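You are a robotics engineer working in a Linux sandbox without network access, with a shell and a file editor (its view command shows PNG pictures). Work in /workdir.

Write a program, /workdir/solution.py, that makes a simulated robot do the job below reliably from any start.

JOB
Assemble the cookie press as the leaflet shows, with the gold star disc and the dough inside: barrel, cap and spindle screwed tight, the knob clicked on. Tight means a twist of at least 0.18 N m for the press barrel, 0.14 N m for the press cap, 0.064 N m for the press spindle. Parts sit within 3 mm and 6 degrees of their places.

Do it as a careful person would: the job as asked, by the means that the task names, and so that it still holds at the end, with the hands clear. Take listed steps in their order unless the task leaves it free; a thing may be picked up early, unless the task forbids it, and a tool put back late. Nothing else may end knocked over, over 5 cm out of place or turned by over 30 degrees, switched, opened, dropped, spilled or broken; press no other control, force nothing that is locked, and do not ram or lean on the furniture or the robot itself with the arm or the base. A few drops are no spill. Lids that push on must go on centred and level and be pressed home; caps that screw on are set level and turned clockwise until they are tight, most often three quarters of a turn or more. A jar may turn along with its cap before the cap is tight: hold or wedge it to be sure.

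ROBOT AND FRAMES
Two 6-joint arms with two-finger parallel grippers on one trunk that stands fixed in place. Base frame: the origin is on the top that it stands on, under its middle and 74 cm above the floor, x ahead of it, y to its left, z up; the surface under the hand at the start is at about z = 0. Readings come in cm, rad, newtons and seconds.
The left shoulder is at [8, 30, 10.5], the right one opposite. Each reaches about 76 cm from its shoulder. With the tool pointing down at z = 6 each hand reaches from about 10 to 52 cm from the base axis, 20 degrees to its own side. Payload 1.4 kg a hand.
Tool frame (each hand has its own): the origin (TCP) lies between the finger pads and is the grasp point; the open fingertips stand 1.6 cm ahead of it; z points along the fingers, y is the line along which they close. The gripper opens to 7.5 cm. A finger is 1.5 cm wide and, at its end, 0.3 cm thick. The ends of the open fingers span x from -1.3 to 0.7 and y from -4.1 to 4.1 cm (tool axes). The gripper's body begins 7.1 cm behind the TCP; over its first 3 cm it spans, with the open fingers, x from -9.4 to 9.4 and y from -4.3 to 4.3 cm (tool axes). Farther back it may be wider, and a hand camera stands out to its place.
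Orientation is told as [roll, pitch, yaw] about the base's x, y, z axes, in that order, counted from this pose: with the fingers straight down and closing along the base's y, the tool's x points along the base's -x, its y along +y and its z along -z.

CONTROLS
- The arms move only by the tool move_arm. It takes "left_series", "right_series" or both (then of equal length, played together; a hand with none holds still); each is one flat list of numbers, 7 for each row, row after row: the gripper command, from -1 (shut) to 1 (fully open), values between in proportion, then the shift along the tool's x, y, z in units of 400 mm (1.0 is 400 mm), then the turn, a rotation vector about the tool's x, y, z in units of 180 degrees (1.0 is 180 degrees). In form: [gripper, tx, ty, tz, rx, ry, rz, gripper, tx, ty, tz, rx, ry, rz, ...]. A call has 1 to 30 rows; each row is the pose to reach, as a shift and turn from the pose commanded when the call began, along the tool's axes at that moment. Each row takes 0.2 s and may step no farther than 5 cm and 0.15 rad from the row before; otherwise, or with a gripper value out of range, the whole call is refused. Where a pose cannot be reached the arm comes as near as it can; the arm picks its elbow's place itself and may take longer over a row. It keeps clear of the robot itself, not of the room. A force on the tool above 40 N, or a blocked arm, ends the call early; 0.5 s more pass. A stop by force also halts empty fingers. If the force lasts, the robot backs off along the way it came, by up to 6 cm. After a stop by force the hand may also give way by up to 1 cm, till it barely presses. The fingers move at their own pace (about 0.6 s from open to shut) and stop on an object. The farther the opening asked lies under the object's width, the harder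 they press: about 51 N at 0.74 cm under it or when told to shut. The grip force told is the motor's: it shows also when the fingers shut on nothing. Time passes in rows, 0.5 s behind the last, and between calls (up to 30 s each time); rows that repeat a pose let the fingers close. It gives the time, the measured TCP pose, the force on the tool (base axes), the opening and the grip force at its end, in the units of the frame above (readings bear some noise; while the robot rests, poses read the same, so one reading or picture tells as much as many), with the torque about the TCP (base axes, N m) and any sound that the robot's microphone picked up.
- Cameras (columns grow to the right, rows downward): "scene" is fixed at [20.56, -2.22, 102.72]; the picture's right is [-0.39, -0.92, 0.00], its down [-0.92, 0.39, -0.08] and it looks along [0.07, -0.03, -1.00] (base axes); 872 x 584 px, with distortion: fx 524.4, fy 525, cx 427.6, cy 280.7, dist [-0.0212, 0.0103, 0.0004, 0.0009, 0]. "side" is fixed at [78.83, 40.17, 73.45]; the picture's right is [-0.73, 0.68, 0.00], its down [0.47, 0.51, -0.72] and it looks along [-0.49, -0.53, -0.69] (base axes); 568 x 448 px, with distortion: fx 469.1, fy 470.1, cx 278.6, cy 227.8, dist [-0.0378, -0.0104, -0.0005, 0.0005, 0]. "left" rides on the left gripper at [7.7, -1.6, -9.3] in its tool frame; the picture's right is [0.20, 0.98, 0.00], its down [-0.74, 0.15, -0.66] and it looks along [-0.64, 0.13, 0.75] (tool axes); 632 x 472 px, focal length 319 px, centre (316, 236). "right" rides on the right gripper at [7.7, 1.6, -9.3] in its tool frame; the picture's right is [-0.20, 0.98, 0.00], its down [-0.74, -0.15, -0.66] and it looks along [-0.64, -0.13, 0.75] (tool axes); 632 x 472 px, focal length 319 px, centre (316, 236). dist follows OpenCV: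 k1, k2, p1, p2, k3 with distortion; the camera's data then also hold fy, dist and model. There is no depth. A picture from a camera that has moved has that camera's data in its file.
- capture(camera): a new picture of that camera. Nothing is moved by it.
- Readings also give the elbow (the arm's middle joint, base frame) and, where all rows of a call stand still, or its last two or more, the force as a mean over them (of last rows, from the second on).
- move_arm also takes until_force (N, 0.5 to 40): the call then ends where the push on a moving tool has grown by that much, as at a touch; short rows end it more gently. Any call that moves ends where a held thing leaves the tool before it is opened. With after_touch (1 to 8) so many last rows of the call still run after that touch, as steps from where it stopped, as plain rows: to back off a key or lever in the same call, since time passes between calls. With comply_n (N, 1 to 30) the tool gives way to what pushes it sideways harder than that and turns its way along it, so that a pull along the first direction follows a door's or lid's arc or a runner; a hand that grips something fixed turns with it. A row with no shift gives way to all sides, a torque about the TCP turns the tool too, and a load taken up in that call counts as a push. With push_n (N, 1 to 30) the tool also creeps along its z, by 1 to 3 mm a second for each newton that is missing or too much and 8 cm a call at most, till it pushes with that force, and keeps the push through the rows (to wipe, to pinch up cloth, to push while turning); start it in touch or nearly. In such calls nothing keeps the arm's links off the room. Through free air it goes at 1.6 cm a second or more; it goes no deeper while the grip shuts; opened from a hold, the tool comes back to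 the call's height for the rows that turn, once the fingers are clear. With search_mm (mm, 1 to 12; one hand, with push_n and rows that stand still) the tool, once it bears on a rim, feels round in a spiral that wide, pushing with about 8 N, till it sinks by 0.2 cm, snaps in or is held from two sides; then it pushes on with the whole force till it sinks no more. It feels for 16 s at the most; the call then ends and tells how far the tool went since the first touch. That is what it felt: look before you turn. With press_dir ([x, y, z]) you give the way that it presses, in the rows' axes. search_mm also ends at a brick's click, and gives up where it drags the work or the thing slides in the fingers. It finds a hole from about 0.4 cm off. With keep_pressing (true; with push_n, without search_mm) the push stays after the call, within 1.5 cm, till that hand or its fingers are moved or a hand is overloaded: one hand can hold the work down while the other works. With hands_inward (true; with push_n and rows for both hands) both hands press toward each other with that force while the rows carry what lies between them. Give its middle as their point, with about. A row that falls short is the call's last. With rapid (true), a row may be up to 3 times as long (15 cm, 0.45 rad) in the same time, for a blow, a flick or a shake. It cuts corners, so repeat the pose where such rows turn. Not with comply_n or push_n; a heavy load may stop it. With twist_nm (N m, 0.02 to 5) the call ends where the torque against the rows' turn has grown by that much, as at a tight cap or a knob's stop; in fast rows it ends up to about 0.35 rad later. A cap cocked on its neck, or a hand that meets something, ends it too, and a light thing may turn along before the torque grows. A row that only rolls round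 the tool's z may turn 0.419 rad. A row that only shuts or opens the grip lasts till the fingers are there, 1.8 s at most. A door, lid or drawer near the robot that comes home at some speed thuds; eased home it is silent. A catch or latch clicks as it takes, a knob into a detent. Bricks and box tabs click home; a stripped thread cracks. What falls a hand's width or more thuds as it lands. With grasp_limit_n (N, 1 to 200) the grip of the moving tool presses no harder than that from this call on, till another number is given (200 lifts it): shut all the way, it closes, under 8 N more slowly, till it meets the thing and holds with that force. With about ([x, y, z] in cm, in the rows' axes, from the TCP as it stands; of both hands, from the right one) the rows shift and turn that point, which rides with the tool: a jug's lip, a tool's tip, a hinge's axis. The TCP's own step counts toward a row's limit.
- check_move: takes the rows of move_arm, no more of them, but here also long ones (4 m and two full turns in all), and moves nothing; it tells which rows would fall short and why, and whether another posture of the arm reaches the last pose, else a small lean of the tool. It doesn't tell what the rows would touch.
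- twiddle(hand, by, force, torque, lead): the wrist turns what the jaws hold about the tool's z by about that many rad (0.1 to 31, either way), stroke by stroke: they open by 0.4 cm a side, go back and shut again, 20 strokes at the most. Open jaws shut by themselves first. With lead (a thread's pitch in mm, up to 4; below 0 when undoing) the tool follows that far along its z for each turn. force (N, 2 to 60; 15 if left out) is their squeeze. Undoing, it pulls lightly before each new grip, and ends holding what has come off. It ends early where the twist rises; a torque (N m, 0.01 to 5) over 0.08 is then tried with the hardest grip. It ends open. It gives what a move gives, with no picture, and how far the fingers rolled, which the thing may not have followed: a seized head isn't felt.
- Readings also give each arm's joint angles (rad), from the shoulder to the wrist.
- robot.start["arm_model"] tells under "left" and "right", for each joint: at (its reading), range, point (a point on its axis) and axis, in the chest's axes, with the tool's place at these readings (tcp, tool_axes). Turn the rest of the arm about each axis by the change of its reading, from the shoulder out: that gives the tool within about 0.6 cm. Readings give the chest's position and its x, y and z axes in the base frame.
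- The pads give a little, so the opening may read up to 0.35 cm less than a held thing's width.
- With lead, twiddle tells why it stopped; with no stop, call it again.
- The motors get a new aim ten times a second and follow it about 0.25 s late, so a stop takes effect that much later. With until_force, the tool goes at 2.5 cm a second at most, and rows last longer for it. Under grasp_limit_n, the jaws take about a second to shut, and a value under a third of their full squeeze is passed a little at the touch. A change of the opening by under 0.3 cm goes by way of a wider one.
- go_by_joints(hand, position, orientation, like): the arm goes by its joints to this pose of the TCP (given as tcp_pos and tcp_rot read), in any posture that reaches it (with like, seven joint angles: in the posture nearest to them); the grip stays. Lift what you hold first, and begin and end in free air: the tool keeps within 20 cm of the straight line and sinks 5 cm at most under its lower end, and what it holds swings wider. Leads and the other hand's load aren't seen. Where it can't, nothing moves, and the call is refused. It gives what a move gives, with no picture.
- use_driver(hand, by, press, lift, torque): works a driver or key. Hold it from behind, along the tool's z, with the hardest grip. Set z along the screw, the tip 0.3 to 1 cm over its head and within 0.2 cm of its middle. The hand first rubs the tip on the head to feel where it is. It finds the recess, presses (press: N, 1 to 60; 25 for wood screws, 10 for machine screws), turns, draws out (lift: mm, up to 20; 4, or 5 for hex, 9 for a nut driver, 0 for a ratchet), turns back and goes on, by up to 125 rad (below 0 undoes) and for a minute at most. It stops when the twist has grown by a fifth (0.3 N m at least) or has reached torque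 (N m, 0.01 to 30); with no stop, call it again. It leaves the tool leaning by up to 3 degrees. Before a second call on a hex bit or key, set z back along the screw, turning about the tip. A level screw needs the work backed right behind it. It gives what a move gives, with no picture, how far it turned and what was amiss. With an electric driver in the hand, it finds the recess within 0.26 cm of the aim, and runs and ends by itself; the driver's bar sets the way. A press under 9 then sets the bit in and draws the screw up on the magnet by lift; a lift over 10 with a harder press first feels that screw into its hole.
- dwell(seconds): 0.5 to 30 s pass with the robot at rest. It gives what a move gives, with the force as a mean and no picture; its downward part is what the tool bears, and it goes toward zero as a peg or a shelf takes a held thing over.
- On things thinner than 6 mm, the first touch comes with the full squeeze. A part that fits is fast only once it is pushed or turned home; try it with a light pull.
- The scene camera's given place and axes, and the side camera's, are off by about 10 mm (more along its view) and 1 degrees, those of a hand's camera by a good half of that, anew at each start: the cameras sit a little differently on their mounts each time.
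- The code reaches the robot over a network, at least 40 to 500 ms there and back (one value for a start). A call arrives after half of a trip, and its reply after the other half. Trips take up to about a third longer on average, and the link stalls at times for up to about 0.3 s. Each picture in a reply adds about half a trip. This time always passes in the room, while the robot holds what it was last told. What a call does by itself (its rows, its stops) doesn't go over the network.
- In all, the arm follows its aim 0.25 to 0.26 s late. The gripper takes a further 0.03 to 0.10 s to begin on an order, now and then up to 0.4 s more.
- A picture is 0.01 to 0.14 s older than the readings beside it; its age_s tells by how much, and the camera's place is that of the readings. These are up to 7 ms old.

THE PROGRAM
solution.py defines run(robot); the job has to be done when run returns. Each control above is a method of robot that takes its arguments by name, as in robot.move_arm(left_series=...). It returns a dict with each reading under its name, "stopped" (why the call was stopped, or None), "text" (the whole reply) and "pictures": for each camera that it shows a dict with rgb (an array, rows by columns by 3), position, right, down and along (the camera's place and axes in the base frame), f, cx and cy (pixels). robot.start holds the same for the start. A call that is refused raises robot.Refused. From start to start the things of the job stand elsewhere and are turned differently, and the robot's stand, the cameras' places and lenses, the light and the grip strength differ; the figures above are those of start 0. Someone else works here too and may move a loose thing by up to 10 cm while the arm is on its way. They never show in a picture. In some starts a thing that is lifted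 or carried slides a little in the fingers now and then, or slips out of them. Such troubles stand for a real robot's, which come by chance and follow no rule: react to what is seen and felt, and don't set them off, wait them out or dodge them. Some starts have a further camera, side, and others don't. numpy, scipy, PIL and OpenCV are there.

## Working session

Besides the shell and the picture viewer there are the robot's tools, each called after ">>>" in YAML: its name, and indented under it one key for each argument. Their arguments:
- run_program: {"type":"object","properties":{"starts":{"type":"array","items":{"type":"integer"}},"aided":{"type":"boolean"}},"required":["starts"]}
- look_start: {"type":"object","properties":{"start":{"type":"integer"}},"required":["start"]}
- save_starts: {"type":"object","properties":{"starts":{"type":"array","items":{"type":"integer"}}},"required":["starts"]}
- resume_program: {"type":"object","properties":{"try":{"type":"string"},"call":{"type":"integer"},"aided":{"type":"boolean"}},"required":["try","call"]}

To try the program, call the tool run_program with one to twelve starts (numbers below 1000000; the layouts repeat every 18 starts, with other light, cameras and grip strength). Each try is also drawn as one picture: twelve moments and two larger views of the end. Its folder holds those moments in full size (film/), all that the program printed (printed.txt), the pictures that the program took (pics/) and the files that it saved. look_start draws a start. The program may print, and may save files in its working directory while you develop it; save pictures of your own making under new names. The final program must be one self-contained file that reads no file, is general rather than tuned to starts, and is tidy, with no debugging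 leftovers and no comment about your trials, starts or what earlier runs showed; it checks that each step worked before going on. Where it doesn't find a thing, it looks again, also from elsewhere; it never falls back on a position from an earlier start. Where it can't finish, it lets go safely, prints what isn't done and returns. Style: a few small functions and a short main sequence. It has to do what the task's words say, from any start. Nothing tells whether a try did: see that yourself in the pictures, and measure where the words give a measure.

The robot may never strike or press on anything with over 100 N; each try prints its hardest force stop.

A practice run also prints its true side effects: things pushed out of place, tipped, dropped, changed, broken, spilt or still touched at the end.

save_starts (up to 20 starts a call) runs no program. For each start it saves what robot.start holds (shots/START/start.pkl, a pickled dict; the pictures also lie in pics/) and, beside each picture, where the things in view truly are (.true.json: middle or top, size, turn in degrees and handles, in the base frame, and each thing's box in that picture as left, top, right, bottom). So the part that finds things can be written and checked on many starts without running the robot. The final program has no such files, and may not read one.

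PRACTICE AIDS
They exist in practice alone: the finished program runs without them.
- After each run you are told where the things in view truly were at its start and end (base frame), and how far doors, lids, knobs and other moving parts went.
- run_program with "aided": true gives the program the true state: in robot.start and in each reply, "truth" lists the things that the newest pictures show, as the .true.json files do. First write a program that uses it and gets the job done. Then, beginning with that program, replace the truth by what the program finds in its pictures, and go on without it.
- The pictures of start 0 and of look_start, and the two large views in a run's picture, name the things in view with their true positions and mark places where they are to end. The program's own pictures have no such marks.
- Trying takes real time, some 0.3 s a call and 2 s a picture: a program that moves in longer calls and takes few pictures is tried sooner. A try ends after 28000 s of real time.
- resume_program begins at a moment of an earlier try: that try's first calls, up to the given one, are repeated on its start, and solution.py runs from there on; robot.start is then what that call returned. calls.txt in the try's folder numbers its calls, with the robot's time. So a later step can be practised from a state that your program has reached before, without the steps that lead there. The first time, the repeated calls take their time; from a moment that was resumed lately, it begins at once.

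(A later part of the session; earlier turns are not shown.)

```bash
cd /workdir && cat src/4_vision.py; cat dev/build.py; ls dev
```

```text
# ---------------------------------------------------------------- seeing

RNG = np.random.default_rng(0)
# Mean and width of each colour's brightness, redness and yellowness, as logarithms against the board's wood.
TINT_AXES = np.array([(.5, 1, 0), (.5, -1, 1), (0, 0, -1)], "f4")
TINTS = np.array([[(-.6, .7, -.2), (.55, .33, .25)], [(.4, -.1, .3), (.4, .2, .45)], [(-.42, -.5, -.65), (.4, .22, .2)],
                  [(.3, -.23, -.32), (.45, .08, .1)], [(.15, -.04, .19), (.35, .09, .12)],
                  [(-1.1, -.18, -.3), (.45, .18, .2)], [(0, 0, 0), (.3, .08, .13)]], "f4")


class View:
    """A picture, with how the arms stood when it was taken. Pixels are complex numbers."""

    def __init__(self, picture, camera, arms):
        self.lens, self.camera = picture, camera
        self.stance = {arm: (arm.joints(), arm.read("width")) for arm in arms}
        self.error, self.doubt = np.zeros(6), np.repeat([.03, .0015], 3) if camera in arms else FIXED
        self.rgb = cv2.GaussianBlur(picture["rgb"].astype("f4"), (0, 0), .7)
        self.layers = {}
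        self.cover()

    def sees(self, carrier):
        """From the tool frame of a carrier, or from the base frame, to the camera's frame."""
        T = carrier.tcp(self.stance[carrier][0]) if carrier else pose()
        if self.camera not in self.stance:
            return inv(self.camera.pose()) @ T
        if carrier is self.camera:
            return inv(carrier.eye())
        return inv(self.camera.tcp(self.stance[self.camera][0]) @ nudge(self.error) @ self.camera.eye()) @ T

    def pixels(self, points):
        k1, k2, p1, p2, k3 = map(float, self.lens.get("dist", np.zeros(5)))
        u = (points[..., 0] + 1j * points[..., 1]) / np.maximum(points[..., 2], 1e-3)
        r = np.minimum(abs(u) ** 2, 2)
        u = u * (1 + r * (k1 + r * (k2 + r * k3)) + 2 * (r < 2) * (p2 * u.real + p1 * u.imag)) + r * complex(p2, p1)
        return (u.real * self.lens["f"] + self.lens["cx"] - .5
                + 1j * (u.imag * self.lens.get("fy", self.lens["f"]) + self.lens["cy"] - .5))

    def index(self, pixels):
        rows, columns = self.free.shape
        return np.clip(pixels.imag + .5, 0, rows - 1).astype(int), np.clip(pixels.real + .5, 0, columns - 1).astype(int)

    def cover(self):
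        """Marks what the arms and the picture's border leave free."""
        self.free = np.pad(np.ones(np.subtract(self.rgb.shape[:2], 6), "u1"), 3)
        for arm, (q, opening) in self.stance.items():
            for piece in arm.pieces(q, opening)[slice(2, 7) if arm is self.camera else slice(None)]:
                self.hide(apply(self.sees(arm) @ inv(arm.tcp(q)), piece))

    def hide(self, points):
        """Takes a convex thing, given in the camera's frame, out of what is free."""
        if len(u := self.pixels(points[points[:, 2] > 2])):
            rim = cv2.convexHull(np.c_[u.real, u.imag].astype("i4"))
            self.free = cv2.polylines(cv2.fillConvexPoly(self.free.copy(), rim, 0), [rim], True, 0, 4)

    def outline(self, T, points, tangents):
        """Pixels and normals of edge points."""
        u = self.pixels(apply(T, points))
        run = self.pixels(apply(T, points + .01 * tangents)) - u
        return u, 1j * run / (abs(run) + 1e-12)

    def looks(self, thing, others=()):
        """The thing's looks from here, without what other things hide."""
        sees = {carrier: self.sees(carrier) for carrier in {t.carrier for t in (thing, *others)}}
        T = sees[thing.carrier] @ thing.pose()
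        points, tangents, face, colours = thing.looks(inv(T)[:3, 3])
        spots = apply(T, np.r_[points, face])
        shown = spots[:, 2] > 2
        for other in others:
            if isinstance(other, Part) and other is not thing:
                S = inv(sees[other.carrier] @ other.pose())
                rays = unit(spots) @ S[:3, :3].T
                near = norm(np.cross(rays, other.middle - S[:3, 3]), axis=1) < other.size
                if near.any():
                    shown[near] &= other.hit(S[:3, 3], rays[near])[0] > norm(spots[near], axis=1)
        edge, flat = np.split(shown, [len(points)])
        return points[edge], tangents[edge], face[flat], colours[flat]

    def layer(self, blur):
        """For each pixel: the edge there (at twice its angle, to lose its sign) and its likeness to each colour."""
        if not self.layers:
            slope = ((cv2.Sobel(self.rgb, -1, 1, 0) + 1j * cv2.Sobel(self.rgb, -1, 0, 1)) ** 2).sum(2)
            edge = slope / (abs(slope) + 50 ** 2)
            tint = np.log((self.rgb + 3) / self.camera.wood) @ TINT_AXES
            likeness = [np.exp(-(((tint - mean) / width) ** 2).sum(2) / 2) for mean, width in TINTS]
            near = cv2.GaussianBlur(np.dstack([abs(edge), edge.real, edge.imag]), (0, 0), 2)
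            rough = np.minimum(3 * (near[..., 0] - norm(near[..., 1:], axis=2)), 1)
            self.layers[0] = np.dstack([*likeness, rough, edge.real, edge.imag]).astype("f4")
        if blur not in self.layers:
            self.layers[blur] = cv2.GaussianBlur(self.layers[0], (0, 0), blur)
        return self.layers[blur]

    def merit(self, thing, others=(), T=None, blur=0, count=400):
        """How well the picture bears out a thing where it is, or at each of the poses T in the camera's frame."""
        here, layer = self.sees(thing.carrier) @ thing.pose(), self.layer(blur)
        free = self.free | isinstance(thing, Fingers)
        looks = self.looks(thing, others)
        if min(map(len, looks)) < 3:
            return 0
        points, tangents, face, colours = (a[::len(a) // count + 1] for a in looks)
        edge, face = (self.pixels(apply(np.float32(here if T is None else T), np.float32(a))) for a in (points, face))
        at, run = self.index(edge), self.outline(here, points, tangents)[1] ** 2
        lines = ((layer[(*at, -2)] * run.real + layer[(*at, -1)] * run.imag) * (1 + blur / 3) - .1) * free[at]
        middle = face.mean(-1, keepdims=True)
        around = middle + 1.3 * abs(face - middle).max(-1, keepdims=True) * np.exp(2.4j * np.arange(len(colours)))
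        contrast = (layer[(*self.index(face), colours)] - layer[(*self.index(around), colours)]) * free[self.index(face)]
        return lines.mean(-1) + np.average(contrast, -1, (colours != STEEL) + .01)

    def shows(self, part):
        """What share of the part is in sight."""
        ball = grid(*[[-.5, 0, .5]] * 3).T * [part.radius, part.radius, part.height] + part.middle
        return self.free[self.index(self.pixels(apply(self.sees(part.carrier) @ part.pose(), ball)))].mean()

    def offsets(self, u, normals, width):
        """How far along each normal the likeliest edge lies, and how clear it is."""
        s = np.arange(-int(2.5 * width + 2), int(2.5 * width + 2) + .1, .5)
        probe = (u[:, None] + s * normals[:, None]).astype("c8")
        line = cv2.remap(self.rgb, probe.real, probe.imag, cv2.INTER_LINEAR, borderMode=cv2.BORDER_REPLICATE)
        slope = cv2.blur(norm(line[:, 2:] - line[:, :-2], axis=2), (3, 1))
        a, b, c, s = slope[:, :-2], slope[:, 1:-1], slope[:, 2:], s[2:-2]
        merit = (b >= a) * (b > c) * b / (b + 10) * np.exp(-s ** 2 / 2 / width ** 2)
        best = np.arange(len(u)), merit.argmax(1)
        offset = s[best[1]] + np.clip((a - c) / (a - 2 * b + c - 1e-6), -1, 1)[best] / 4
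        return offset, (merit[best] > 0) * b[best] ** 2 / (b[best] ** 2 + 7 ** 2) / (1 + (offset / (.6 * width)) ** 2)

    def agreement(self, thing, others=()):
        """What share of the thing's edges in sight lie right on edges in the picture."""
        u, normals = self.outline(self.sees(thing.carrier) @ thing.pose(), *self.looks(thing, others)[:2])
        shown = self.free[self.index(u)] > 0
        return self.offsets(u[shown], normals[shown], 1.5)[1].sum() / (shown.sum() + 5) if shown.any() else 0


def varied(owner, changes, measure):
    """What measure() gives for each of these changes to the owner's error."""
    error = owner.error
    owner.error = error + changes
    result = np.broadcast_to(measure(), (len(changes), 4, 4))
    owner.error = error
    return result


def search(views, things, owner, spread, others=(), count=400):
    """Tries changes to the owner's error at random, ever finer, and keeps the one at which the things match best."""
    start, best = owner.error, np.zeros((1, len(spread)))
    for scale in 1.3 * .6 ** np.arange(12):
        tries = np.r_[best, RNG.choice(best, count if len(best) > 1 else 4 * count)]
        tries[len(best):] += scale * RNG.normal(size=tries[len(best):].shape)
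        seen = {(v, t): varied(owner, (tries - best[0]) @ spread, lambda: v.sees(t.carrier) @ t.pose())
                for v in views for t in things}
        sweep = np.median([unit(apply(T, t.middle)).std(0).max() * v.lens["f"] for (v, t), T in seen.items()])
        blur = 2 ** int(np.log2(np.clip(sweep / 2, 1, 8)))
        merit = sum(v.merit(t, others, T, blur, 70) for (v, t), T in seen.items()) - .003 * (tries ** 2).sum(1)
        best = tries[np.argsort(-merit)[:8]]
        owner.error = start + best[0] @ spread
        if sweep < 2.5:
            break


def adjust(views, things, cameras=(), others=(), widths=(4, 3, 2, 1.5, 1, 1)):
    """Least squares: moves the things and cameras till the things' edges lie on those in the pictures."""
    owners = [*views, *things, *cameras]
    doubt = np.concatenate([owner.doubt for owner in owners])
    slots = dict(zip(owners, np.split(np.arange(len(doubt)), np.cumsum([len(owner.doubt) for owner in owners]))))
    looks = {}
    for step, width in enumerate(widths):
        H, g = np.eye(len(doubt)), -np.concatenate([owner.error for owner in owners]) / doubt
        places = {t: (t.pose(), varied(t, 1e-3 * np.diag(t.doubt), t.pose)) for t in things}
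        for view, carrier in itertools.product(views, {thing.carrier for thing in things}):
            movers = [view] + [view.camera] * (view.camera in cameras)
            C = view.sees(carrier)
            moved = np.concatenate([varied(m, 1e-3 * np.diag(m.doubt), lambda: view.sees(carrier)) for m in movers])
            for thing in things:
                fingers = isinstance(thing, Fingers)
                if thing.carrier is not carrier or fingers and carrier is not view.camera:
                    continue
                if step % 3 == 0:
                    looks[view, thing] = view.looks(thing, [*things, *others])[:2]
                place, shifted = places[thing]
                u, normals = view.outline(C @ place, *looks[view, thing])
                shown = (view.free[view.index(u)] > 0) | fingers
                if shown.any():
                    points, u, normals = looks[view, thing][0][shown], u[shown], normals[shown]
                    offset, weight = view.offsets(u, normals, width)
                    weight *= min(2 * weight.mean(), 1) ** 2
                    J = ((view.pixels(apply(np.r_[moved @ place, C @ shifted], points)) - u) / normals).real / 1e-3
                    k = np.concatenate([slots[owner] for owner in (*movers, thing)])
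                    H[np.ix_(k, k)] += J * weight @ J.T / width ** 2
                    g[k] += J * weight @ offset / width ** 2
        change = np.linalg.solve(H, g) * doubt
        for owner in owners:
            owner.error = owner.error + change[slots[owner]]
    for owner in (*things, *cameras):
        owner.spread = np.linalg.cholesky(inv(H)[np.ix_(slots[owner], slots[owner])]).T * owner.doubt


def certainty(part, views, others=()):
    """The part's mean match in the views that show it."""
    views = [view for view in views if view.shows(part)]
    return sum(view.merit(part, others) for view in views) / max(sum(view.shows(part) for view in views), .7)


def sightings(part, view, board, perch, tilts):
    """Copies of the part at the places where it most likely rests."""
    busy = cv2.blur(norm(view.layer(1)[..., -2:], axis=2) ** 2 * view.free, (41, 41)) * view.free
    found = {}
    for x, y in grid([20, 37, 54], np.arange(-33, 40, 17)).T:
        spots = grid(x + np.arange(-8.5, 8.5, .4), y + np.arange(-8.5, 8.5, .4), [perch]).T
        spots[:, 2] += BOARD[2] * (board.beyond(spots) < 0)
        spots = pose(spots[busy[view.index(view.pixels(apply(view.sees(None), spots + part.middle)))] > .006])
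        for tilt in np.radians(tilts if len(spots) else []):
            for T in about(Z, np.arange(0, .1 + 6.1 * (0 < tilt < 3), .25)) @ about(Y, tilt) @ pose(-part.middle):
                guess, T = copy.copy(part), along(Z, -part.lowest(T)) @ T
                guess.put(pose([x, y, 0]) @ T, RESTING)
                merit = view.merit(guess, T=view.sees(None) @ spots @ T, blur=2, count=60)
                guess.place = spots[np.argmax(merit)] @ T
                if np.max(merit) > found.get((x, y, tilt), [0])[0]:
                    found[x, y, tilt] = np.max(merit), guess
    found = sorted(found.values(), key=lambda f: -f[0])[:3 * len(tilts)]
    return [guess for merit, guess in found if merit > .6 * found[0][0]]


def leanings(part, view, board):
    """The ways in which a part seen near the board's rim may rest: beside it, on it, or leaning down from it."""
    if not board.at_rim(part):
        return [part]
    centre = part.centre()
    rim = np.cross(Z, unit(board.beyond(centre + .01 * np.eye(3)) - board.beyond(centre)))
    ray = inv(view.sees(None))[:3, 3] - centre
    guesses = [copy.copy(part) for _ in range(4)]
    for guess, lean, level in zip(guesses, (0, 0, .2, .45), (0, BOARD[2], 0, 0)):
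        T = pose(centre, lean * rim) @ pose(-centre) @ part.pose()
        guess.put(along(ray / ray[2], level - part.lowest(T)) @ T, LOOSE / [1, 1, 2, 2, 2, 1] if lean else RESTING)
    return guesses


def find(part, views, board, others, perch, tilts):
    """The best guess at a part that the first view suggests and all views bear out, and how certain it is."""
    first = copy.copy(views[0])
    for other in others:
        first.hide(apply(first.sees(other.carrier) @ other.pose(), first.looks(other)[0]))
    ranked = [(0, part)]
    for guess in [g for seen in sightings(part, first, board, perch, tilts) for g in leanings(seen, first, board)]:
        near = sorted(views[1:], key=lambda v: norm(apply(v.sees(None), guess.centre())) / (v.shows(guess) + .01))
        search([first, *near[:2]], [guess], guess, np.diag(guess.doubt * .4), others, 150)
        adjust([first, *near[:6]], [guess], others=others, widths=(3, 2, 1))
        if all(other.gap(guess.centre()) > .5 for other in others):
            ranked.append((certainty(guess, [first, *near[:6]], others) - .06 * (guess.doubt is not RESTING), guess))
    find.ranked = ranked  # DEV
    return max(ranked, key=lambda r: r[0])


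def learn_wood(camera, views, board):
    """Colours are judged against the board's, as this camera sees it."""
    spots = [(view, view.index(view.pixels(apply(view.sees(None) @ board.pose(), view.looks(board)[2]))))
             for view in views if view.camera is camera]
    camera.wood = np.median(np.vstack([view.rgb[at][view.free[at] > 0] for view, at in spots]), 0)
    for view, _ in spots:
        view.layers = {}


def landmarks(views, board):
    """Finds the board in the first view, and the parts that this view alone shows plainly."""
    search(views[:1], [board], board, np.diag([5, 4, 0, 0, 0, .08]))
    for camera in {view.camera for view in views}:
        learn_wood(camera, views, board)
    adjust(views[:1], [board])
    marks = []
    for name in list(TILTS)[:7]:
        merit, part = find(Part(name), views[:1], board, marks, Part(name).perch(), TILTS[name][0])
        marks += [part] * int(merit > .7)
    return marks


def calibrate(views, board, marks):
    """Finds the true places of cameras and arms, taking in one view after the other. Gives the views that fit."""
    for mark in marks:
        mark.put(mark.pose(), LOOSE * [2, 2, 1, 1, 1, 1] if board.at_rim(mark) else RESTING * [2, 2, 9, 1, 1, 1])
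    things, cameras, used = [board, *marks], [views[0].camera], views[:1]
    for view in sorted(views[1:], key=lambda view: -sum(map(view.shows, marks))):
        camera, view.error = view.camera, np.zeros(6)
        new = camera not in cameras
        cameras += [camera] * new
        if isinstance(camera, Arm):
            if new:
                things.append(Fingers(pose(), FIXED, camera))
                own, camera.error = [v for v in views if v.camera is camera][:3], 0 * camera.error
                search(own, things[-1:], camera, np.diag(camera.doubt)[18:])
                adjust(own, things[-1:], [camera])
            swung = varied(camera, camera.spread, lambda: inv(view.sees(None)))
            spread = unpose(camera.eye() @ view.sees(None) @ swung @ inv(camera.eye()))
            view.cover()
            search([view], [board, *marks], view, np.r_[spread, np.eye(3, 6) * (1 if new else .1)])
        else:
            search([view], [board, *marks], camera, np.diag(camera.doubt))
        used.append(view)
        adjust(used, things, cameras, widths=(4, 2.5, 1.5))
        if norm(view.error / view.doubt) > 6:
            used.pop()
            adjust(used, things, cameras, widths=(4, 2.5, 1.5))
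    for view in used:
        view.cover()
    return used
"""build.py main.py [state.pkl]: dev solution with hooks (+ stored surveys, or a state to resume from); build.py final"""
import re,glob,sys,pickle,zlib,base64,numpy as np
src=''.join(open(f).read() for f in sorted(glob.glob('/workdir/src/[0-9]*.py')))
if sys.argv[1]=='final':out=''.join(l for l in src.splitlines(True) if '# DEV' not in l)
else:
    S={}
    if len(sys.argv)>2 and sys.argv[2]!='fresh':S['resume']=pickle.load(open(sys.argv[2],'rb'));print('resume at call',S['resume']['n'])
    elif len(sys.argv)==2:
        for f in sorted(glob.glob('/workdir/runs/*/state_survey.pkl')):
            st=pickle.load(open(f,'rb'))
            for d in st['arms']:d.pop('spread',0)
            S[tuple(np.round(st['fixed'][0]['place'][:3,3],1))]=st
    out=src.replace('def run(robot)','def real_run(robot)')+open('/workdir/dev/hooks.py').read()+open(sys.argv[1]).read()+f"\nFIRST={(re.findall('state_([a-z]+)',sys.argv[-1]) or ['foot'])[0]!r}\nSTATES={base64.b64encode(zlib.compress(pickle.dumps(S)))!r}\n"
compile(out,'solution.py','exec');open('/workdir/solution.py','w').write(out)
a1.py
a10.py
a11.py
a12.py
a13.py
a14.py
a15.py
a16.py
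a17.py
a18.py
a19.py
a2.py
a3.py
a4.py
a4b.py
a5.py
a6.py
a7.py
a8.py
a9.py
base.py
build.py
cal
cal.py
camfit.py
e1.py
e10.py
e11.py
e12.py
e2.py
e3.py
e4.py
e5.py
e6.py
e7.py
e8.py
e9.py
hooks.py
kin.py
m1.py
m2.py
m3.py
m4.py
m5.py
m6.py
mont.py
proto.py
proto2.py
st.py
sub.py
t1.py
t10.py
t11.py
t12.py
t2.py
t3.py
t4.py
t5.py
t6.py
t7.py
t8.py
t9.py
tr.py
vis.py
```

```bash
cd /workdir && cat src/5_bench.py
```

```text
# ---------------------------------------------------------------- knowing the bench

PARK = joint_angles(pose([15, 0, 28], [0, -.85, 0]) @ DOWN)
# Postures of the right arm, high over the bench and unlike each other, from which its camera looks around.
OUTLOOKS = np.array([[.1, -.1, -.1, 0, .5, 1.1], [.15, -.9, .4, -.2, .4, .7], [.1, 0, 0, -.3, .7, -1.2],
                     [.5, .4, -.9, .1, .1, -1.9], [1, .1, -.4, .1, -.3, -.7], [1.4, .3, -.4, .1, -.6, 1.6],
                     [1.3, -.2, .2, -.7, -.7, 1.6], [.3, -.2, .2, -.8, .6, 1.9]])
MARGINS = [.4, .8, .1, .1, .4, .4, .6, 1, 1.5, 2, 2, .3]  # around each of the arm's pieces, and around its load
TABLE_END = 42.5                                          # from the board's middle to the wall
STILL = np.array([.3, .3, .05, .004, .004, .05])
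HELD = np.array([.4, .04, .4, .02, .15, .02])


class Bench:
    """Where everything is, and how the arms get about between it."""

    def __init__(self, robot):
        self.link, self.board = Link(robot), Board()
        self.arms = [Arm(self.link, "right"), Arm(self.link, "left")]
        self.fixed = []
        for name in ("scene", "side"):
            if name in robot.start["pictures"]:
                self.fixed.append(Thing(told_pose(robot.start["pictures"][name]), np.repeat([1.3, .017], 3)))
                self.fixed[-1].name = name
        self.parts, self.fittings, self.lost = {}, [], set()

    def other(self, arm):
        return self.arms[arm is self.arms[0]]

    def look(self, *cameras):
        self.link.do("dwell", seconds=.5)
        views = []
        for camera in cameras:
            picture = self.link.robot.capture(camera=camera.name)["pictures"][camera.name]
            if camera in self.arms and camera.mount is None:
                camera.mount = inv(camera.read_pose()) @ told_pose(picture)
            views.append(View(picture, camera, self.arms))
        return views

    def survey(self):
        """Lifts the arms clear and looks all around."""
        for arm in self.arms:
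            arm.renew_aim()
            x, y, _ = chain(arm.aim)[-1][:3, 3]
            arm.move(route([arm.aim, *joint_angles(pose([(x, y, 14), (x, y, 18)], [0 * Y, -.2 * Y]) @ DOWN), PARK]))
        views = self.look(*self.fixed)
        for arm in self.arms:
            for q in OUTLOOKS * arm.mirror:
                arm.move(route([arm.aim, (arm.aim + q) / 2 - [0, .05, .1, 0, 0, 0], q]))
                views += self.look(arm)
            arm.move(route([arm.aim, PARK]))
        self.learn(views)

    def learn(self, views):
        """Finds the errors of arms and cameras, and the parts. Each helps with the other, so it is done twice."""
        self.fixed[0].wood = np.float32([150, 110, 75])
        marks = landmarks(views, self.board)
        for _ in range(2):
            used = calibrate(views, self.board, marks)
            self.parts, self.lost = {name: Part(name) for name in TILTS}, set(TILTS)
            self.seek(used, 1)
            marks = self.obstacles()
            things = [self.board, *marks, *(Fingers(pose(), FIXED, arm) for arm in self.arms)]
            adjust(used, things, self.fixed + self.arms, widths=(3, 2, 1.5, 1, 1, 1))
            note('learned', len(used), np.array([np.mean([v.agreement(t, things) for t in marks if v.shows(t) > .9] + [v.agreement(self.board, things)]) for v in used]))  # DEV
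        self.fittings = [Part(name, self.board.pose() @ pose([x, y, BOARD[2]])) for name, x, y in FITTINGS]

    def seek(self, views, breadth):
        """Looks for the lost parts in the first view, resting in their usual ways or, with breadth 2, in any."""
        for name in sorted(self.lost, key=list(TILTS).index):
            part, known = self.parts[name], [p for n, p in self.parts.items() if n not in self.lost]
            merit, guess = max((find(part, views, self.board, known, perch, sum(TILTS[name][:breadth], []))
                                for perch in {part.perch(), part.perch() * (breadth == 1)}), key=lambda f: f[0])
            note('seek', name, merit, guess.centre(), guess.pose()[:3, 2])  # DEV
            if merit > (.68 if name in ("spindle", "knob") else .48):
                part.put(guess.pose(), guess.doubt)
                self.lost.remove(name)

    def take_stock(self):
        """With the arms out of the way, checks where the parts are, and looks for those that have moved."""
        for arm in self.arms:
            self.travel(arm, PARK)
            arm.renew_aim()
        views = self.look(*self.fixed)
        for name, part in self.parts.items():
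            if not part.carrier and views[0].shows(part) > .7 and self.refit(views, copy.copy(part)) < .35:
                self.lost.add(name)
        for outlooks in OUTLOOKS[3:5], OUTLOOKS[:2]:
            if self.lost:
                for arm in self.arms:
                    for q in outlooks * arm.mirror:
                        if not arm.held and self.clearance(arm, q[None], 7.5) > 2:
                            self.travel(arm, q)
                            views += self.look(arm)
                    self.travel(arm, PARK)
                self.seek(views, 2)
        for first in range(1, len(views)):
            self.seek(views[first:] + views[:first], 2)

    def refit(self, views, *parts, doubt=None):
        """Corrects the poses of parts that are about where they were thought to be. Gives the least certainty."""
        before, others = [part.pose() for part in parts], [p for n, p in self.parts.items() if n not in self.lost]
        others = [other for other in others if other.name not in [part.name for part in parts]] + list(parts)
        fits = []
        for breadth in 0, .5, 1:
            for view in views:
                view.error = np.zeros(6)
            for part, T in zip(parts, before):
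                leaning = self.board.at_rim(part) or .1 < norm(T[:2, 2]) < .95
                usual = HELD if part.carrier else LOOSE / 5 if leaning else STILL
                part.put(T, usual if doubt is None or part is not parts[0] else doubt, part.carrier)
                if breadth:
                    search(views, [part], part, np.diag(breadth * part.doubt), others, 150)
            adjust(views, parts, others=others)
            fits.append((np.mean([view.agreement(part, others) for view in views for part in parts]) - .02 * breadth,
                         min(certainty(part, views, others) for part in parts), [part.pose() for part in parts]))
            if fits[-1][0] > .6:
                break
        note('fits', np.array([fit[:2] for fit in fits]).ravel(), level=1 + (views[0].camera in self.fixed))  # DEV
        _, merit, after = max(fits, key=lambda fit: fit[0] + fit[1] / 2)
        for part, T, S in zip(parts, before, after):
            part.put(aligned(pose(S[:3, 3] - T[:3, 3]) @ T, S[:3, 2]), part.doubt, part.carrier)
        return merit

    def upright(self, part):
        """The pose in which the part would stand where it is."""
        return pose([*part.pose()[:2, 3], BOARD[2] * (self.board.beyond(part.centre())[0] < 0)])

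    def room(self, points, obstacles):
        """How far the points are from table, board, wall, leaflet, camera pole and the obstacles."""
        x, y, z = np.moveaxis(apply(inv(self.board.pose()), points), -1, 0)
        room = np.min([z, np.maximum(self.board.beyond(points), z - BOARD[2]), y + TABLE_END,
                       .8 * (BOARD[0] + 1.5 - x) + .45 * z, norm(points[..., :2], axis=-1) - 5.5], 0)
        for thing in obstacles:
            near = norm(points - thing.centre(), axis=-1) < thing.size + 8
            if near.any():
                room[near] = np.minimum(room[near], thing.gap(points[near]))
        return room

    def obstacles(self, *ignored):
        return [part for part in (*self.parts.values(), *self.fittings)
                if part not in ignored and part.name not in self.lost]

    def clearance(self, arm, q, opening, ignored=()):
        """How much room the arm has to spare in each of these postures."""
        other, frames, pieces = self.other(arm), arm.frames(q), arm.pieces(q, opening)
        if arm.held and arm.held not in ignored:
            pieces.append(apply(frames[5] @ arm.held.pose(), arm.held.skin()))
        lumps = [] if other in ignored else [Lump(p) for p in other.pieces(other.joints(), other.read("width"))]
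        room = self.room(np.hstack(pieces), self.obstacles(arm.held, *ignored) + lumps)
        room -= np.repeat(MARGINS[:len(pieces)], [piece.shape[1] for piece in pieces])
        hand, own = np.hstack(pieces[:8] + pieces[11:]), []
        for frame, length, radius in (frames[0] @ along(X, -1.5), 10.5, 6.5), (frames[1], 26.4, 5.5):
            p = apply(inv(frame), hand)
            own.append(norm(p - np.clip(p * Z, -length, 0), axis=2).min(1) - radius)
        return np.min([room.min(1), *own], 0)

    def cost(self, arm, poses, opening, ignored=()):
        """How awkward each tool pose is: infinite where it is out of reach or too close to something."""
        q = arm.solve(poses)
        slack = np.minimum(q - LOWEST, HIGHEST - q).min(-1) - .02
        room = np.zeros_like(slack)
        if (slack > 0).any():
            room[slack > 0] = self.clearance(arm, q[slack > 0], opening, ignored)
        return np.where(room > 0, 2 * np.exp(-abs(room) / .8) + 5 * np.exp(-abs(slack) / .07), np.inf)

    def travel(self, arm, goal):
        """Takes the arm to these joint angles by the shortest way that it finds clear."""
        ends, opening = np.array([arm.joints(), np.clip(goal, LOWEST, HIGHEST)]), arm.read("width")
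        if abs(ends[0] - ends[1]).max() < .025:
            return
        spots, spare = arm.tcp(ends)[:, None, :3, 3], self.clearance(arm, ends, opening)[:, None]

        def stops(q):
            raised = arm.solve(along(Z, np.array([0, 3, 7, 12, 18])) @ arm.tcp(q))
            tucked = q + (PARK - q) * [0, 1, 1, 1, 1, 0] * np.c_[[.25, .6, 1]]
            found = np.r_[raised[raised[:, 2] > LOWEST[2]], tucked, np.r_[tucked, tucked] + RNG.normal(0, .25, (6, 6))]
            return map(tuple, np.clip(found, LOWEST, HIGHEST))

        @functools.cache
        def width(a, b):
            """The least room on the way from a to b, apart from what the two ends force on it."""
            q = route(np.array([a, b]), 2, .15)
            room = self.clearance(arm, q, opening)
            return room[room < (spare + .3 * norm(arm.tcp(q)[:, :3, 3] - spots, axis=2)).min(0) - .2].min(initial=9)

        ways = sorted(itertools.product([tuple(ends[0])], stops(ends[0]), stops(ends[1]), [tuple(ends[1])]),
                      key=lambda way: norm(np.diff(way, axis=0) * [3, 3, 3, 2, 2, 1], axis=1).sum())
        for wanted, way in itertools.product((2.5, 1, min(.2, spare.min() - .1)), ways):
            if all(width(way[i], way[i + 1]) > wanted for i in (0, 2, 1)):
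                return arm.move(route([arm.aim, *np.array(way[1:]) + arm.bias]))
        raise Trouble(f"the {arm.name} arm has no clear way")

    def watch(self, arm, point, slopes, ignored=()):
        """Brings the hand's camera to look down at a point at one of the slopes, across the other hand's view."""
        other = self.other(arm)
        bearing, slope, away, roll = grid(np.arange(0, 6.2, .26), slopes, [19, 23, 28], np.arange(0, 6.2, .78))
        rays = pose(point) @ about(Z, bearing) @ about(Y, slope + np.pi / 2)
        poses = rays @ along(Z, -away) @ about(Z, roll) @ about(X, -.3) @ inv(arm.eye())
        lumps = [Lump(piece) for piece in other.pieces(other.joints(), other.read("width"))]
        sight = self.room(apply(rays, np.outer(-np.arange(5, 23), Z)), lumps + self.obstacles(*ignored)).min(1)
        across = abs(np.cross(rays[:, :3, 2], unit(point - (other.tcp() @ other.eye())[:3, 3]))[:, 2])
        wish = away / 12 - 2 * across + 5 * np.exp(-sight.clip(0) / 1.5) + abs(slope - slopes[0])
        cost = wish + 3 * self.cost(arm, poses, 7.5)
        if cost.min() == np.inf:
            raise Trouble(f"the {arm.name} hand can't get a look")
        self.travel(arm, arm.solve(poses[cost.argmin()]))
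        if arm.opening < 7.5:
            arm.grip(7.5)

    def free_spots(self, part):
        """Upright poses for the part on the bare table or board, handy for both arms, the best first."""
        spots = grid(np.arange(15, 40), np.arange(-20, 21), [5]).T
        rim = self.board.beyond(spots)
        space = np.min([thing.gap(spots - 2.5 * Z) - thing.height / 4 for thing in self.obstacles(part)], 0)
        cost = 6 * np.exp((part.radius - space) / 3.5) + norm((spots[:, :2] - [24, -3]) / [8, 8], axis=1) ** 2
        cost[(abs(rim) < part.radius + 1.5) | (space < part.radius)] = np.inf
        spots[:, 2], found = BOARD[2] * (rim < 0), []
        while len(found) < 5 and cost.min() < np.inf:
            found.append(pose(spots[cost.argmin()]))
            cost[norm(spots - found[-1][:3, 3], axis=1) < 5] = np.inf
        return found
```

```bash
cd /workdir && cat dev/hooks.py dev/st.py dev/sub.py; grep -c "" solution.py; tail -c 300 solution.py | head -c 100; grep "^FIRST" solution.py
```

```text
# ---------------------------------------------------------------- DEV hooks
import pickle,time,sys,traceback,zlib,base64
np.set_printoptions(precision=2,suppress=True,linewidth=220)
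DEV={'t0':time.time(),'n':0,'pic':0,'log':[],'truth':{}}
def note(*a,level=1):
    s=' '.join(f'{x:.2f}' if isinstance(x,(float,np.floating)) else str(x) for x in a)
    with open('notes.txt','a') as f:f.write(f"{'  '*(level-1)}[{DEV['n']} {time.time()-DEV['t0']:.0f}s] {s}\n")
NAMES={'press foot ring':'foot','star disc':'disc','sealing ring':'seal','dough roll':'dough','press piston':'piston','press barrel':'barrel','press cap':'cap','press spindle':'spindle','press knob':'knob','slit disc':'slit disc'}
_do=Link.do
def do(self,control,**k):
    _do(self,control,**k);DEV['n']+=1;r=self.reading
    DEV['log'].append((DEV['n'],control,k,{a:b for a,b in r.items() if a!='pictures'}))
    odd={a[:60]:str(v)[:140] for a,v in r.items() if v and not a.startswith(('left_','right_','chest','truth','text','pict','clock','stopped ')) and 'allow a turn' not in a}
    if odd:note('ODD',odd)
Link.do=do
_look=Bench.look
def look(self,*c):
    v=_look(self,*c);DEV['n']+=len(c)
    for x in v:x.reading={a:b for a,b in self.link.reading.items() if a!='pictures'}
    return v
Bench.look=look
def truth(bench,*names):
    r=bench.link.robot.capture(camera='scene');DEV['n']+=1
    t={NAMES.get(x['name']):x for x in r.get('truth',[])}
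    note('TRUE',*[f"{n} {t[n]['centre']} t{t[n]['tilt']} y{t[n]['yaw']:.0f};" for n in names if n in t])
def crop(v,t,things=(),size=300):
    T=v.sees(t.carrier)@t.pose();m=apply(T,t.middle);c=v.pixels(m)[0];r=(t.size+1.2)*v.lens['f']/m[0,2]*norm(m)/m[0,2];k=size/2/r
    im=cv2.warpAffine(v.lens['rgb'][...,::-1].copy(),np.array([[k,0,size/2-k*c.real],[0,k,size/2-k*c.imag]]),(size,size),flags=cv2.INTER_CUBIC)
    for x,col in zip(things,((0,255,0),(255,255,0),(255,0,255))):
        U=v.pixels(apply(v.sees(x.carrier)@x.pose(),v.looks(x,things)[0]))
        for u in (U[v.free[v.index(U)]>0]-c)*k:
            if abs(u)<size:cv2.circle(im,(round(u.real+size/2),round(u.imag+size/2)),1,col,-1)
    return im
_refit=Bench.refit
def refit(self,views,*parts,**k):
    hand=views[0].camera in self.arms
    if hand:pickle.dump((dump(self),dumpviews(views),[pv(p) for p in parts],k),open(f"case_{DEV['n']:04d}_{parts[0].name}.pkl",'wb'))
    b=[p.pose() for p in parts];m=_refit(self,views,*parts,**k)
    note('refit',m,*[f'{p.name} {(p.pose()-T)[:3,3]} ax {(p.pose()-T)[:3,2]}' for p,T in zip(parts,b)],level=1 if hand or m<.45 else 2)
    if hand:cv2.imwrite(f"fit_{DEV['n']:04d}_{parts[0].name}.jpg",np.hstack([crop(v,parts[0],parts) for v in views]))
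    return m
Bench.refit=refit
_close=close_on
def close_on(bench,part,plan,force):
    note('close_on',part.name,plan.arm.name,plan.cost,'lean',np.degrees(np.arctan2(-plan.tool[2,0],-plan.tool[2,2])),'h',plan.grasp.height,part.centre())
    try:_close(bench,part,plan,force)
    finally:note(' width',plan.arm.read('width'),'miss',(inv(part.world()@plan.tool)@plan.arm.tcp())[:3,3],'bias',plan.arm.bias*1000)
def pv(p):return {**vars(p),'carrier':p.carrier and p.carrier.name}
def dump(bench):
    return {'n':DEV['n'],'reading':{a:b for a,b in bench.link.reading.items() if a!='pictures'},'lost':bench.lost,'board':vars(bench.board),'fixed':[vars(c) for c in bench.fixed],
        'arms':[{**vars(a),'link':None,'held':a.held and a.held.name} for a in bench.arms],'parts':{k:pv(p) for k,p in bench.parts.items()}}
def dumpviews(views):return [(v.camera.name,{**v.lens,'rgb':cv2.imencode('.png',v.lens['rgb'])[1]},v.reading,v.doubt) for v in views]
def save(bench,tag):
    bench.link.do('dwell',seconds=.5);pickle.dump(dump(bench),open(f'state_{tag}.pkl','wb'));note('SAVED',tag)
def restore(robot,st):
    b=Bench.__new__(Bench);b.link=Link(robot);mk=lambda C,d:(lambda o:(vars(o).update(d),o)[1])(C.__new__(C))
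    b.board=mk(Board,st['board']);b.fixed=[mk(Thing,d) for d in st['fixed']];b.arms=[mk(Arm,d) for d in st['arms']];b.parts={k:mk(Part,d) for k,d in st['parts'].items()};b.lost=set(st['lost'])
    b.fittings=[Part(name,b.board.pose()@pose([x,y,BOARD[2]])) for name,x,y in FITTINGS]
    for a in b.arms:a.link=b.link;a.supposed=None;a.held=a.held and b.parts[a.held]
    for k,p in b.parts.items():
        p.carrier=p.carrier and b.arms[p.carrier=='left']
        if not hasattr(p,'levels'):
            p.levels={k:0};left=len(p.faces)-len(PROFILES[k])
            for m in LEVELS if k=='foot' else ():
                if left>0:p.levels[m]=LEVELS[m][1];left-=len(PROFILES[m])
        p.add(k,0)
    if 'left_width' not in robot.start:b.link.reading=st['reading']
    return b
def begin(robot):
    """Bench after the survey: from a stored state where there is one."""
    S=pickle.loads(zlib.decompress(base64.b64decode(STATES)))
    if 'resume' in S:DEV['n']=S['resume']['n'];return restore(robot,S['resume'])
    key=tuple(np.round(robot.start['pictures']['scene']['position'],1))
    if key in S:
        b=restore(robot,S[key])
        for arm in b.arms:
            arm.aim=arm.joints();arm.renew_aim();x,y,_=chain(arm.aim)[-1][:3,3]
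            arm.move(route([arm.aim,*joint_angles(pose([(x,y,14),(x,y,18)],[0*Y,-.2*Y])@DOWN),PARK]))
    else:b=Bench(robot);b.survey()
    save(b,'survey');return b
def run(robot):
    try:main(robot)
    except Exception:s=traceback.format_exc();note(s);print(s[-500:])
    finally:pickle.dump(DEV['log'],open('log.pkl','wb'));print('took',round(time.time()-DEV['t0']),'calls',DEV['n'])
exec(open('/workdir/dev/base.py').read())
_h=open('/workdir/dev/hooks.py').read();exec(_h[_h.index('def restore'):_h.index('def begin')])
def state(f):
    st=pickle.load(open(f if f.endswith('pkl') else f'/workdir/runs/{f}.pkl','rb'));return restore(FakeRobot(st['reading']),st)
def mkviews(b,vs):
    keep=b.link.reading;views=[]
    for c,lens,r,d in vs:
        b.link.reading=r;v=View({**lens,'rgb':cv2.imdecode(lens['rgb'],1)},next(x for x in b.arms+b.fixed if x.name==c),b.arms);v.doubt=d;views.append(v)
    b.link.reading=keep;return views
def case(f):
    st,vs,ps,k=pickle.load(open(f,'rb'));b=restore(FakeRobot(st['reading']),st);parts=[b.parts[p['name']] for p in ps]
    for p,d in zip(parts,ps):p.put(d['place'],d['doubt'],d['carrier'] and b.arms[d['carrier']=='left']);p.error=d['error']
    return b,mkviews(b,vs),parts,k
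def sub(p,*pairs):
    import glob
    p=glob.glob(f'/workdir/src/{p}*.py')[0] if isinstance(p,int) else p;s=open(p).read()
    for a,b in zip(pairs[::2],pairs[1::2]):
        assert a in s,a
        s=s.replace(a,b)
    open(p,'w').write(s)
def between(p,a,b,new):
    import glob
    p=glob.glob(f'/workdir/src/{p}*.py')[0] if isinstance(p,int) else p;s=open(p).read()
    i=s.index(a);j=s.index(b,i) if b else len(s)
    open(p,'w').write(s[:i]+new+s[j:])
1523
TwFszqOS6oVv8GOgvd18kXm0G039y8/U3lRWiqV/NQRKwJ1nnn3QvgewvtNKWjvJRMC/l36S1Hi1pgafax69YxV1Ej9fmtDnEQpNFIRST='cap'
```

>>> resume_program:
  try: "029_start18"
  call: 441
  aided: true

```text
start 18: the program ran to its end; ended at 1512 s after 389 calls; force stops 0; side effects: none; picture: runs/031_start18/film.png
truly, at the start (base frame, cm): press foot ring middle [22.1, -13.2, 1.7], turned -160.0 degrees; star disc middle [30.5, 13.2, 2.8], turned -90.0 degrees; sealing ring middle [38.5, 11.7, 2.8], turned -90.0 degrees; dough roll middle [36.0, -18.3, 5.2], turned 89.0 degrees; press piston middle [47.1, -3.3, 2.8], turned -122.0 degrees; press barrel middle [46.6, 6.0, 6.7], turned -138.0 degrees; press cap middle [47.3, -13.4, 2.7], turned -4.0 degrees; press spindle middle [46.3, -25.1, 2.1], turned -44.0 degrees; press knob middle [32.6, -3.3, 2.6], turned 131.0 degrees; slit disc middle [30.5, 21.2, 2.8], turned -90.0 degrees; cookie press board middle [43.0, -1.8, 2.1], turned -90.0 degrees; leaflet middle [71.0, -4.3, 13.3], turned -91.0 degrees
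truly, at the end (base frame, cm): press foot ring middle [8.2, -10.8, 1.7], turned -130.0 degrees; press piston middle [8.2, -10.8, 11.1], turned 62.0 degrees; press barrel middle [8.2, -10.8, 7.5], turned -107.0 degrees; press cap middle [8.2, -10.8, 13.3], turned -153.0 degrees; press spindle middle [46.3, -25.1, 2.1], turned -44.0 degrees; press knob middle [32.6, -3.3, 2.6], turned 131.0 degrees; slit disc middle [30.5, 21.2, 2.8], turned -90.0 degrees; cookie press board middle [43.0, -1.8, 2.1], turned -90.0 degrees
At the cap: the cap is not all the way down.
At the cap: there is no room for both hands at the press.
At the cap: there is no room for both hands at the press.
At the cap: there is no room for both hands at the press.
At the cap: there is no room for both hands at the press.
At the cap: there is no room for both hands at the press.
At the cap: there is no room for both hands at the press.
left: ['cap', 'spindle', 'knob']
took 1280 calls 830
```

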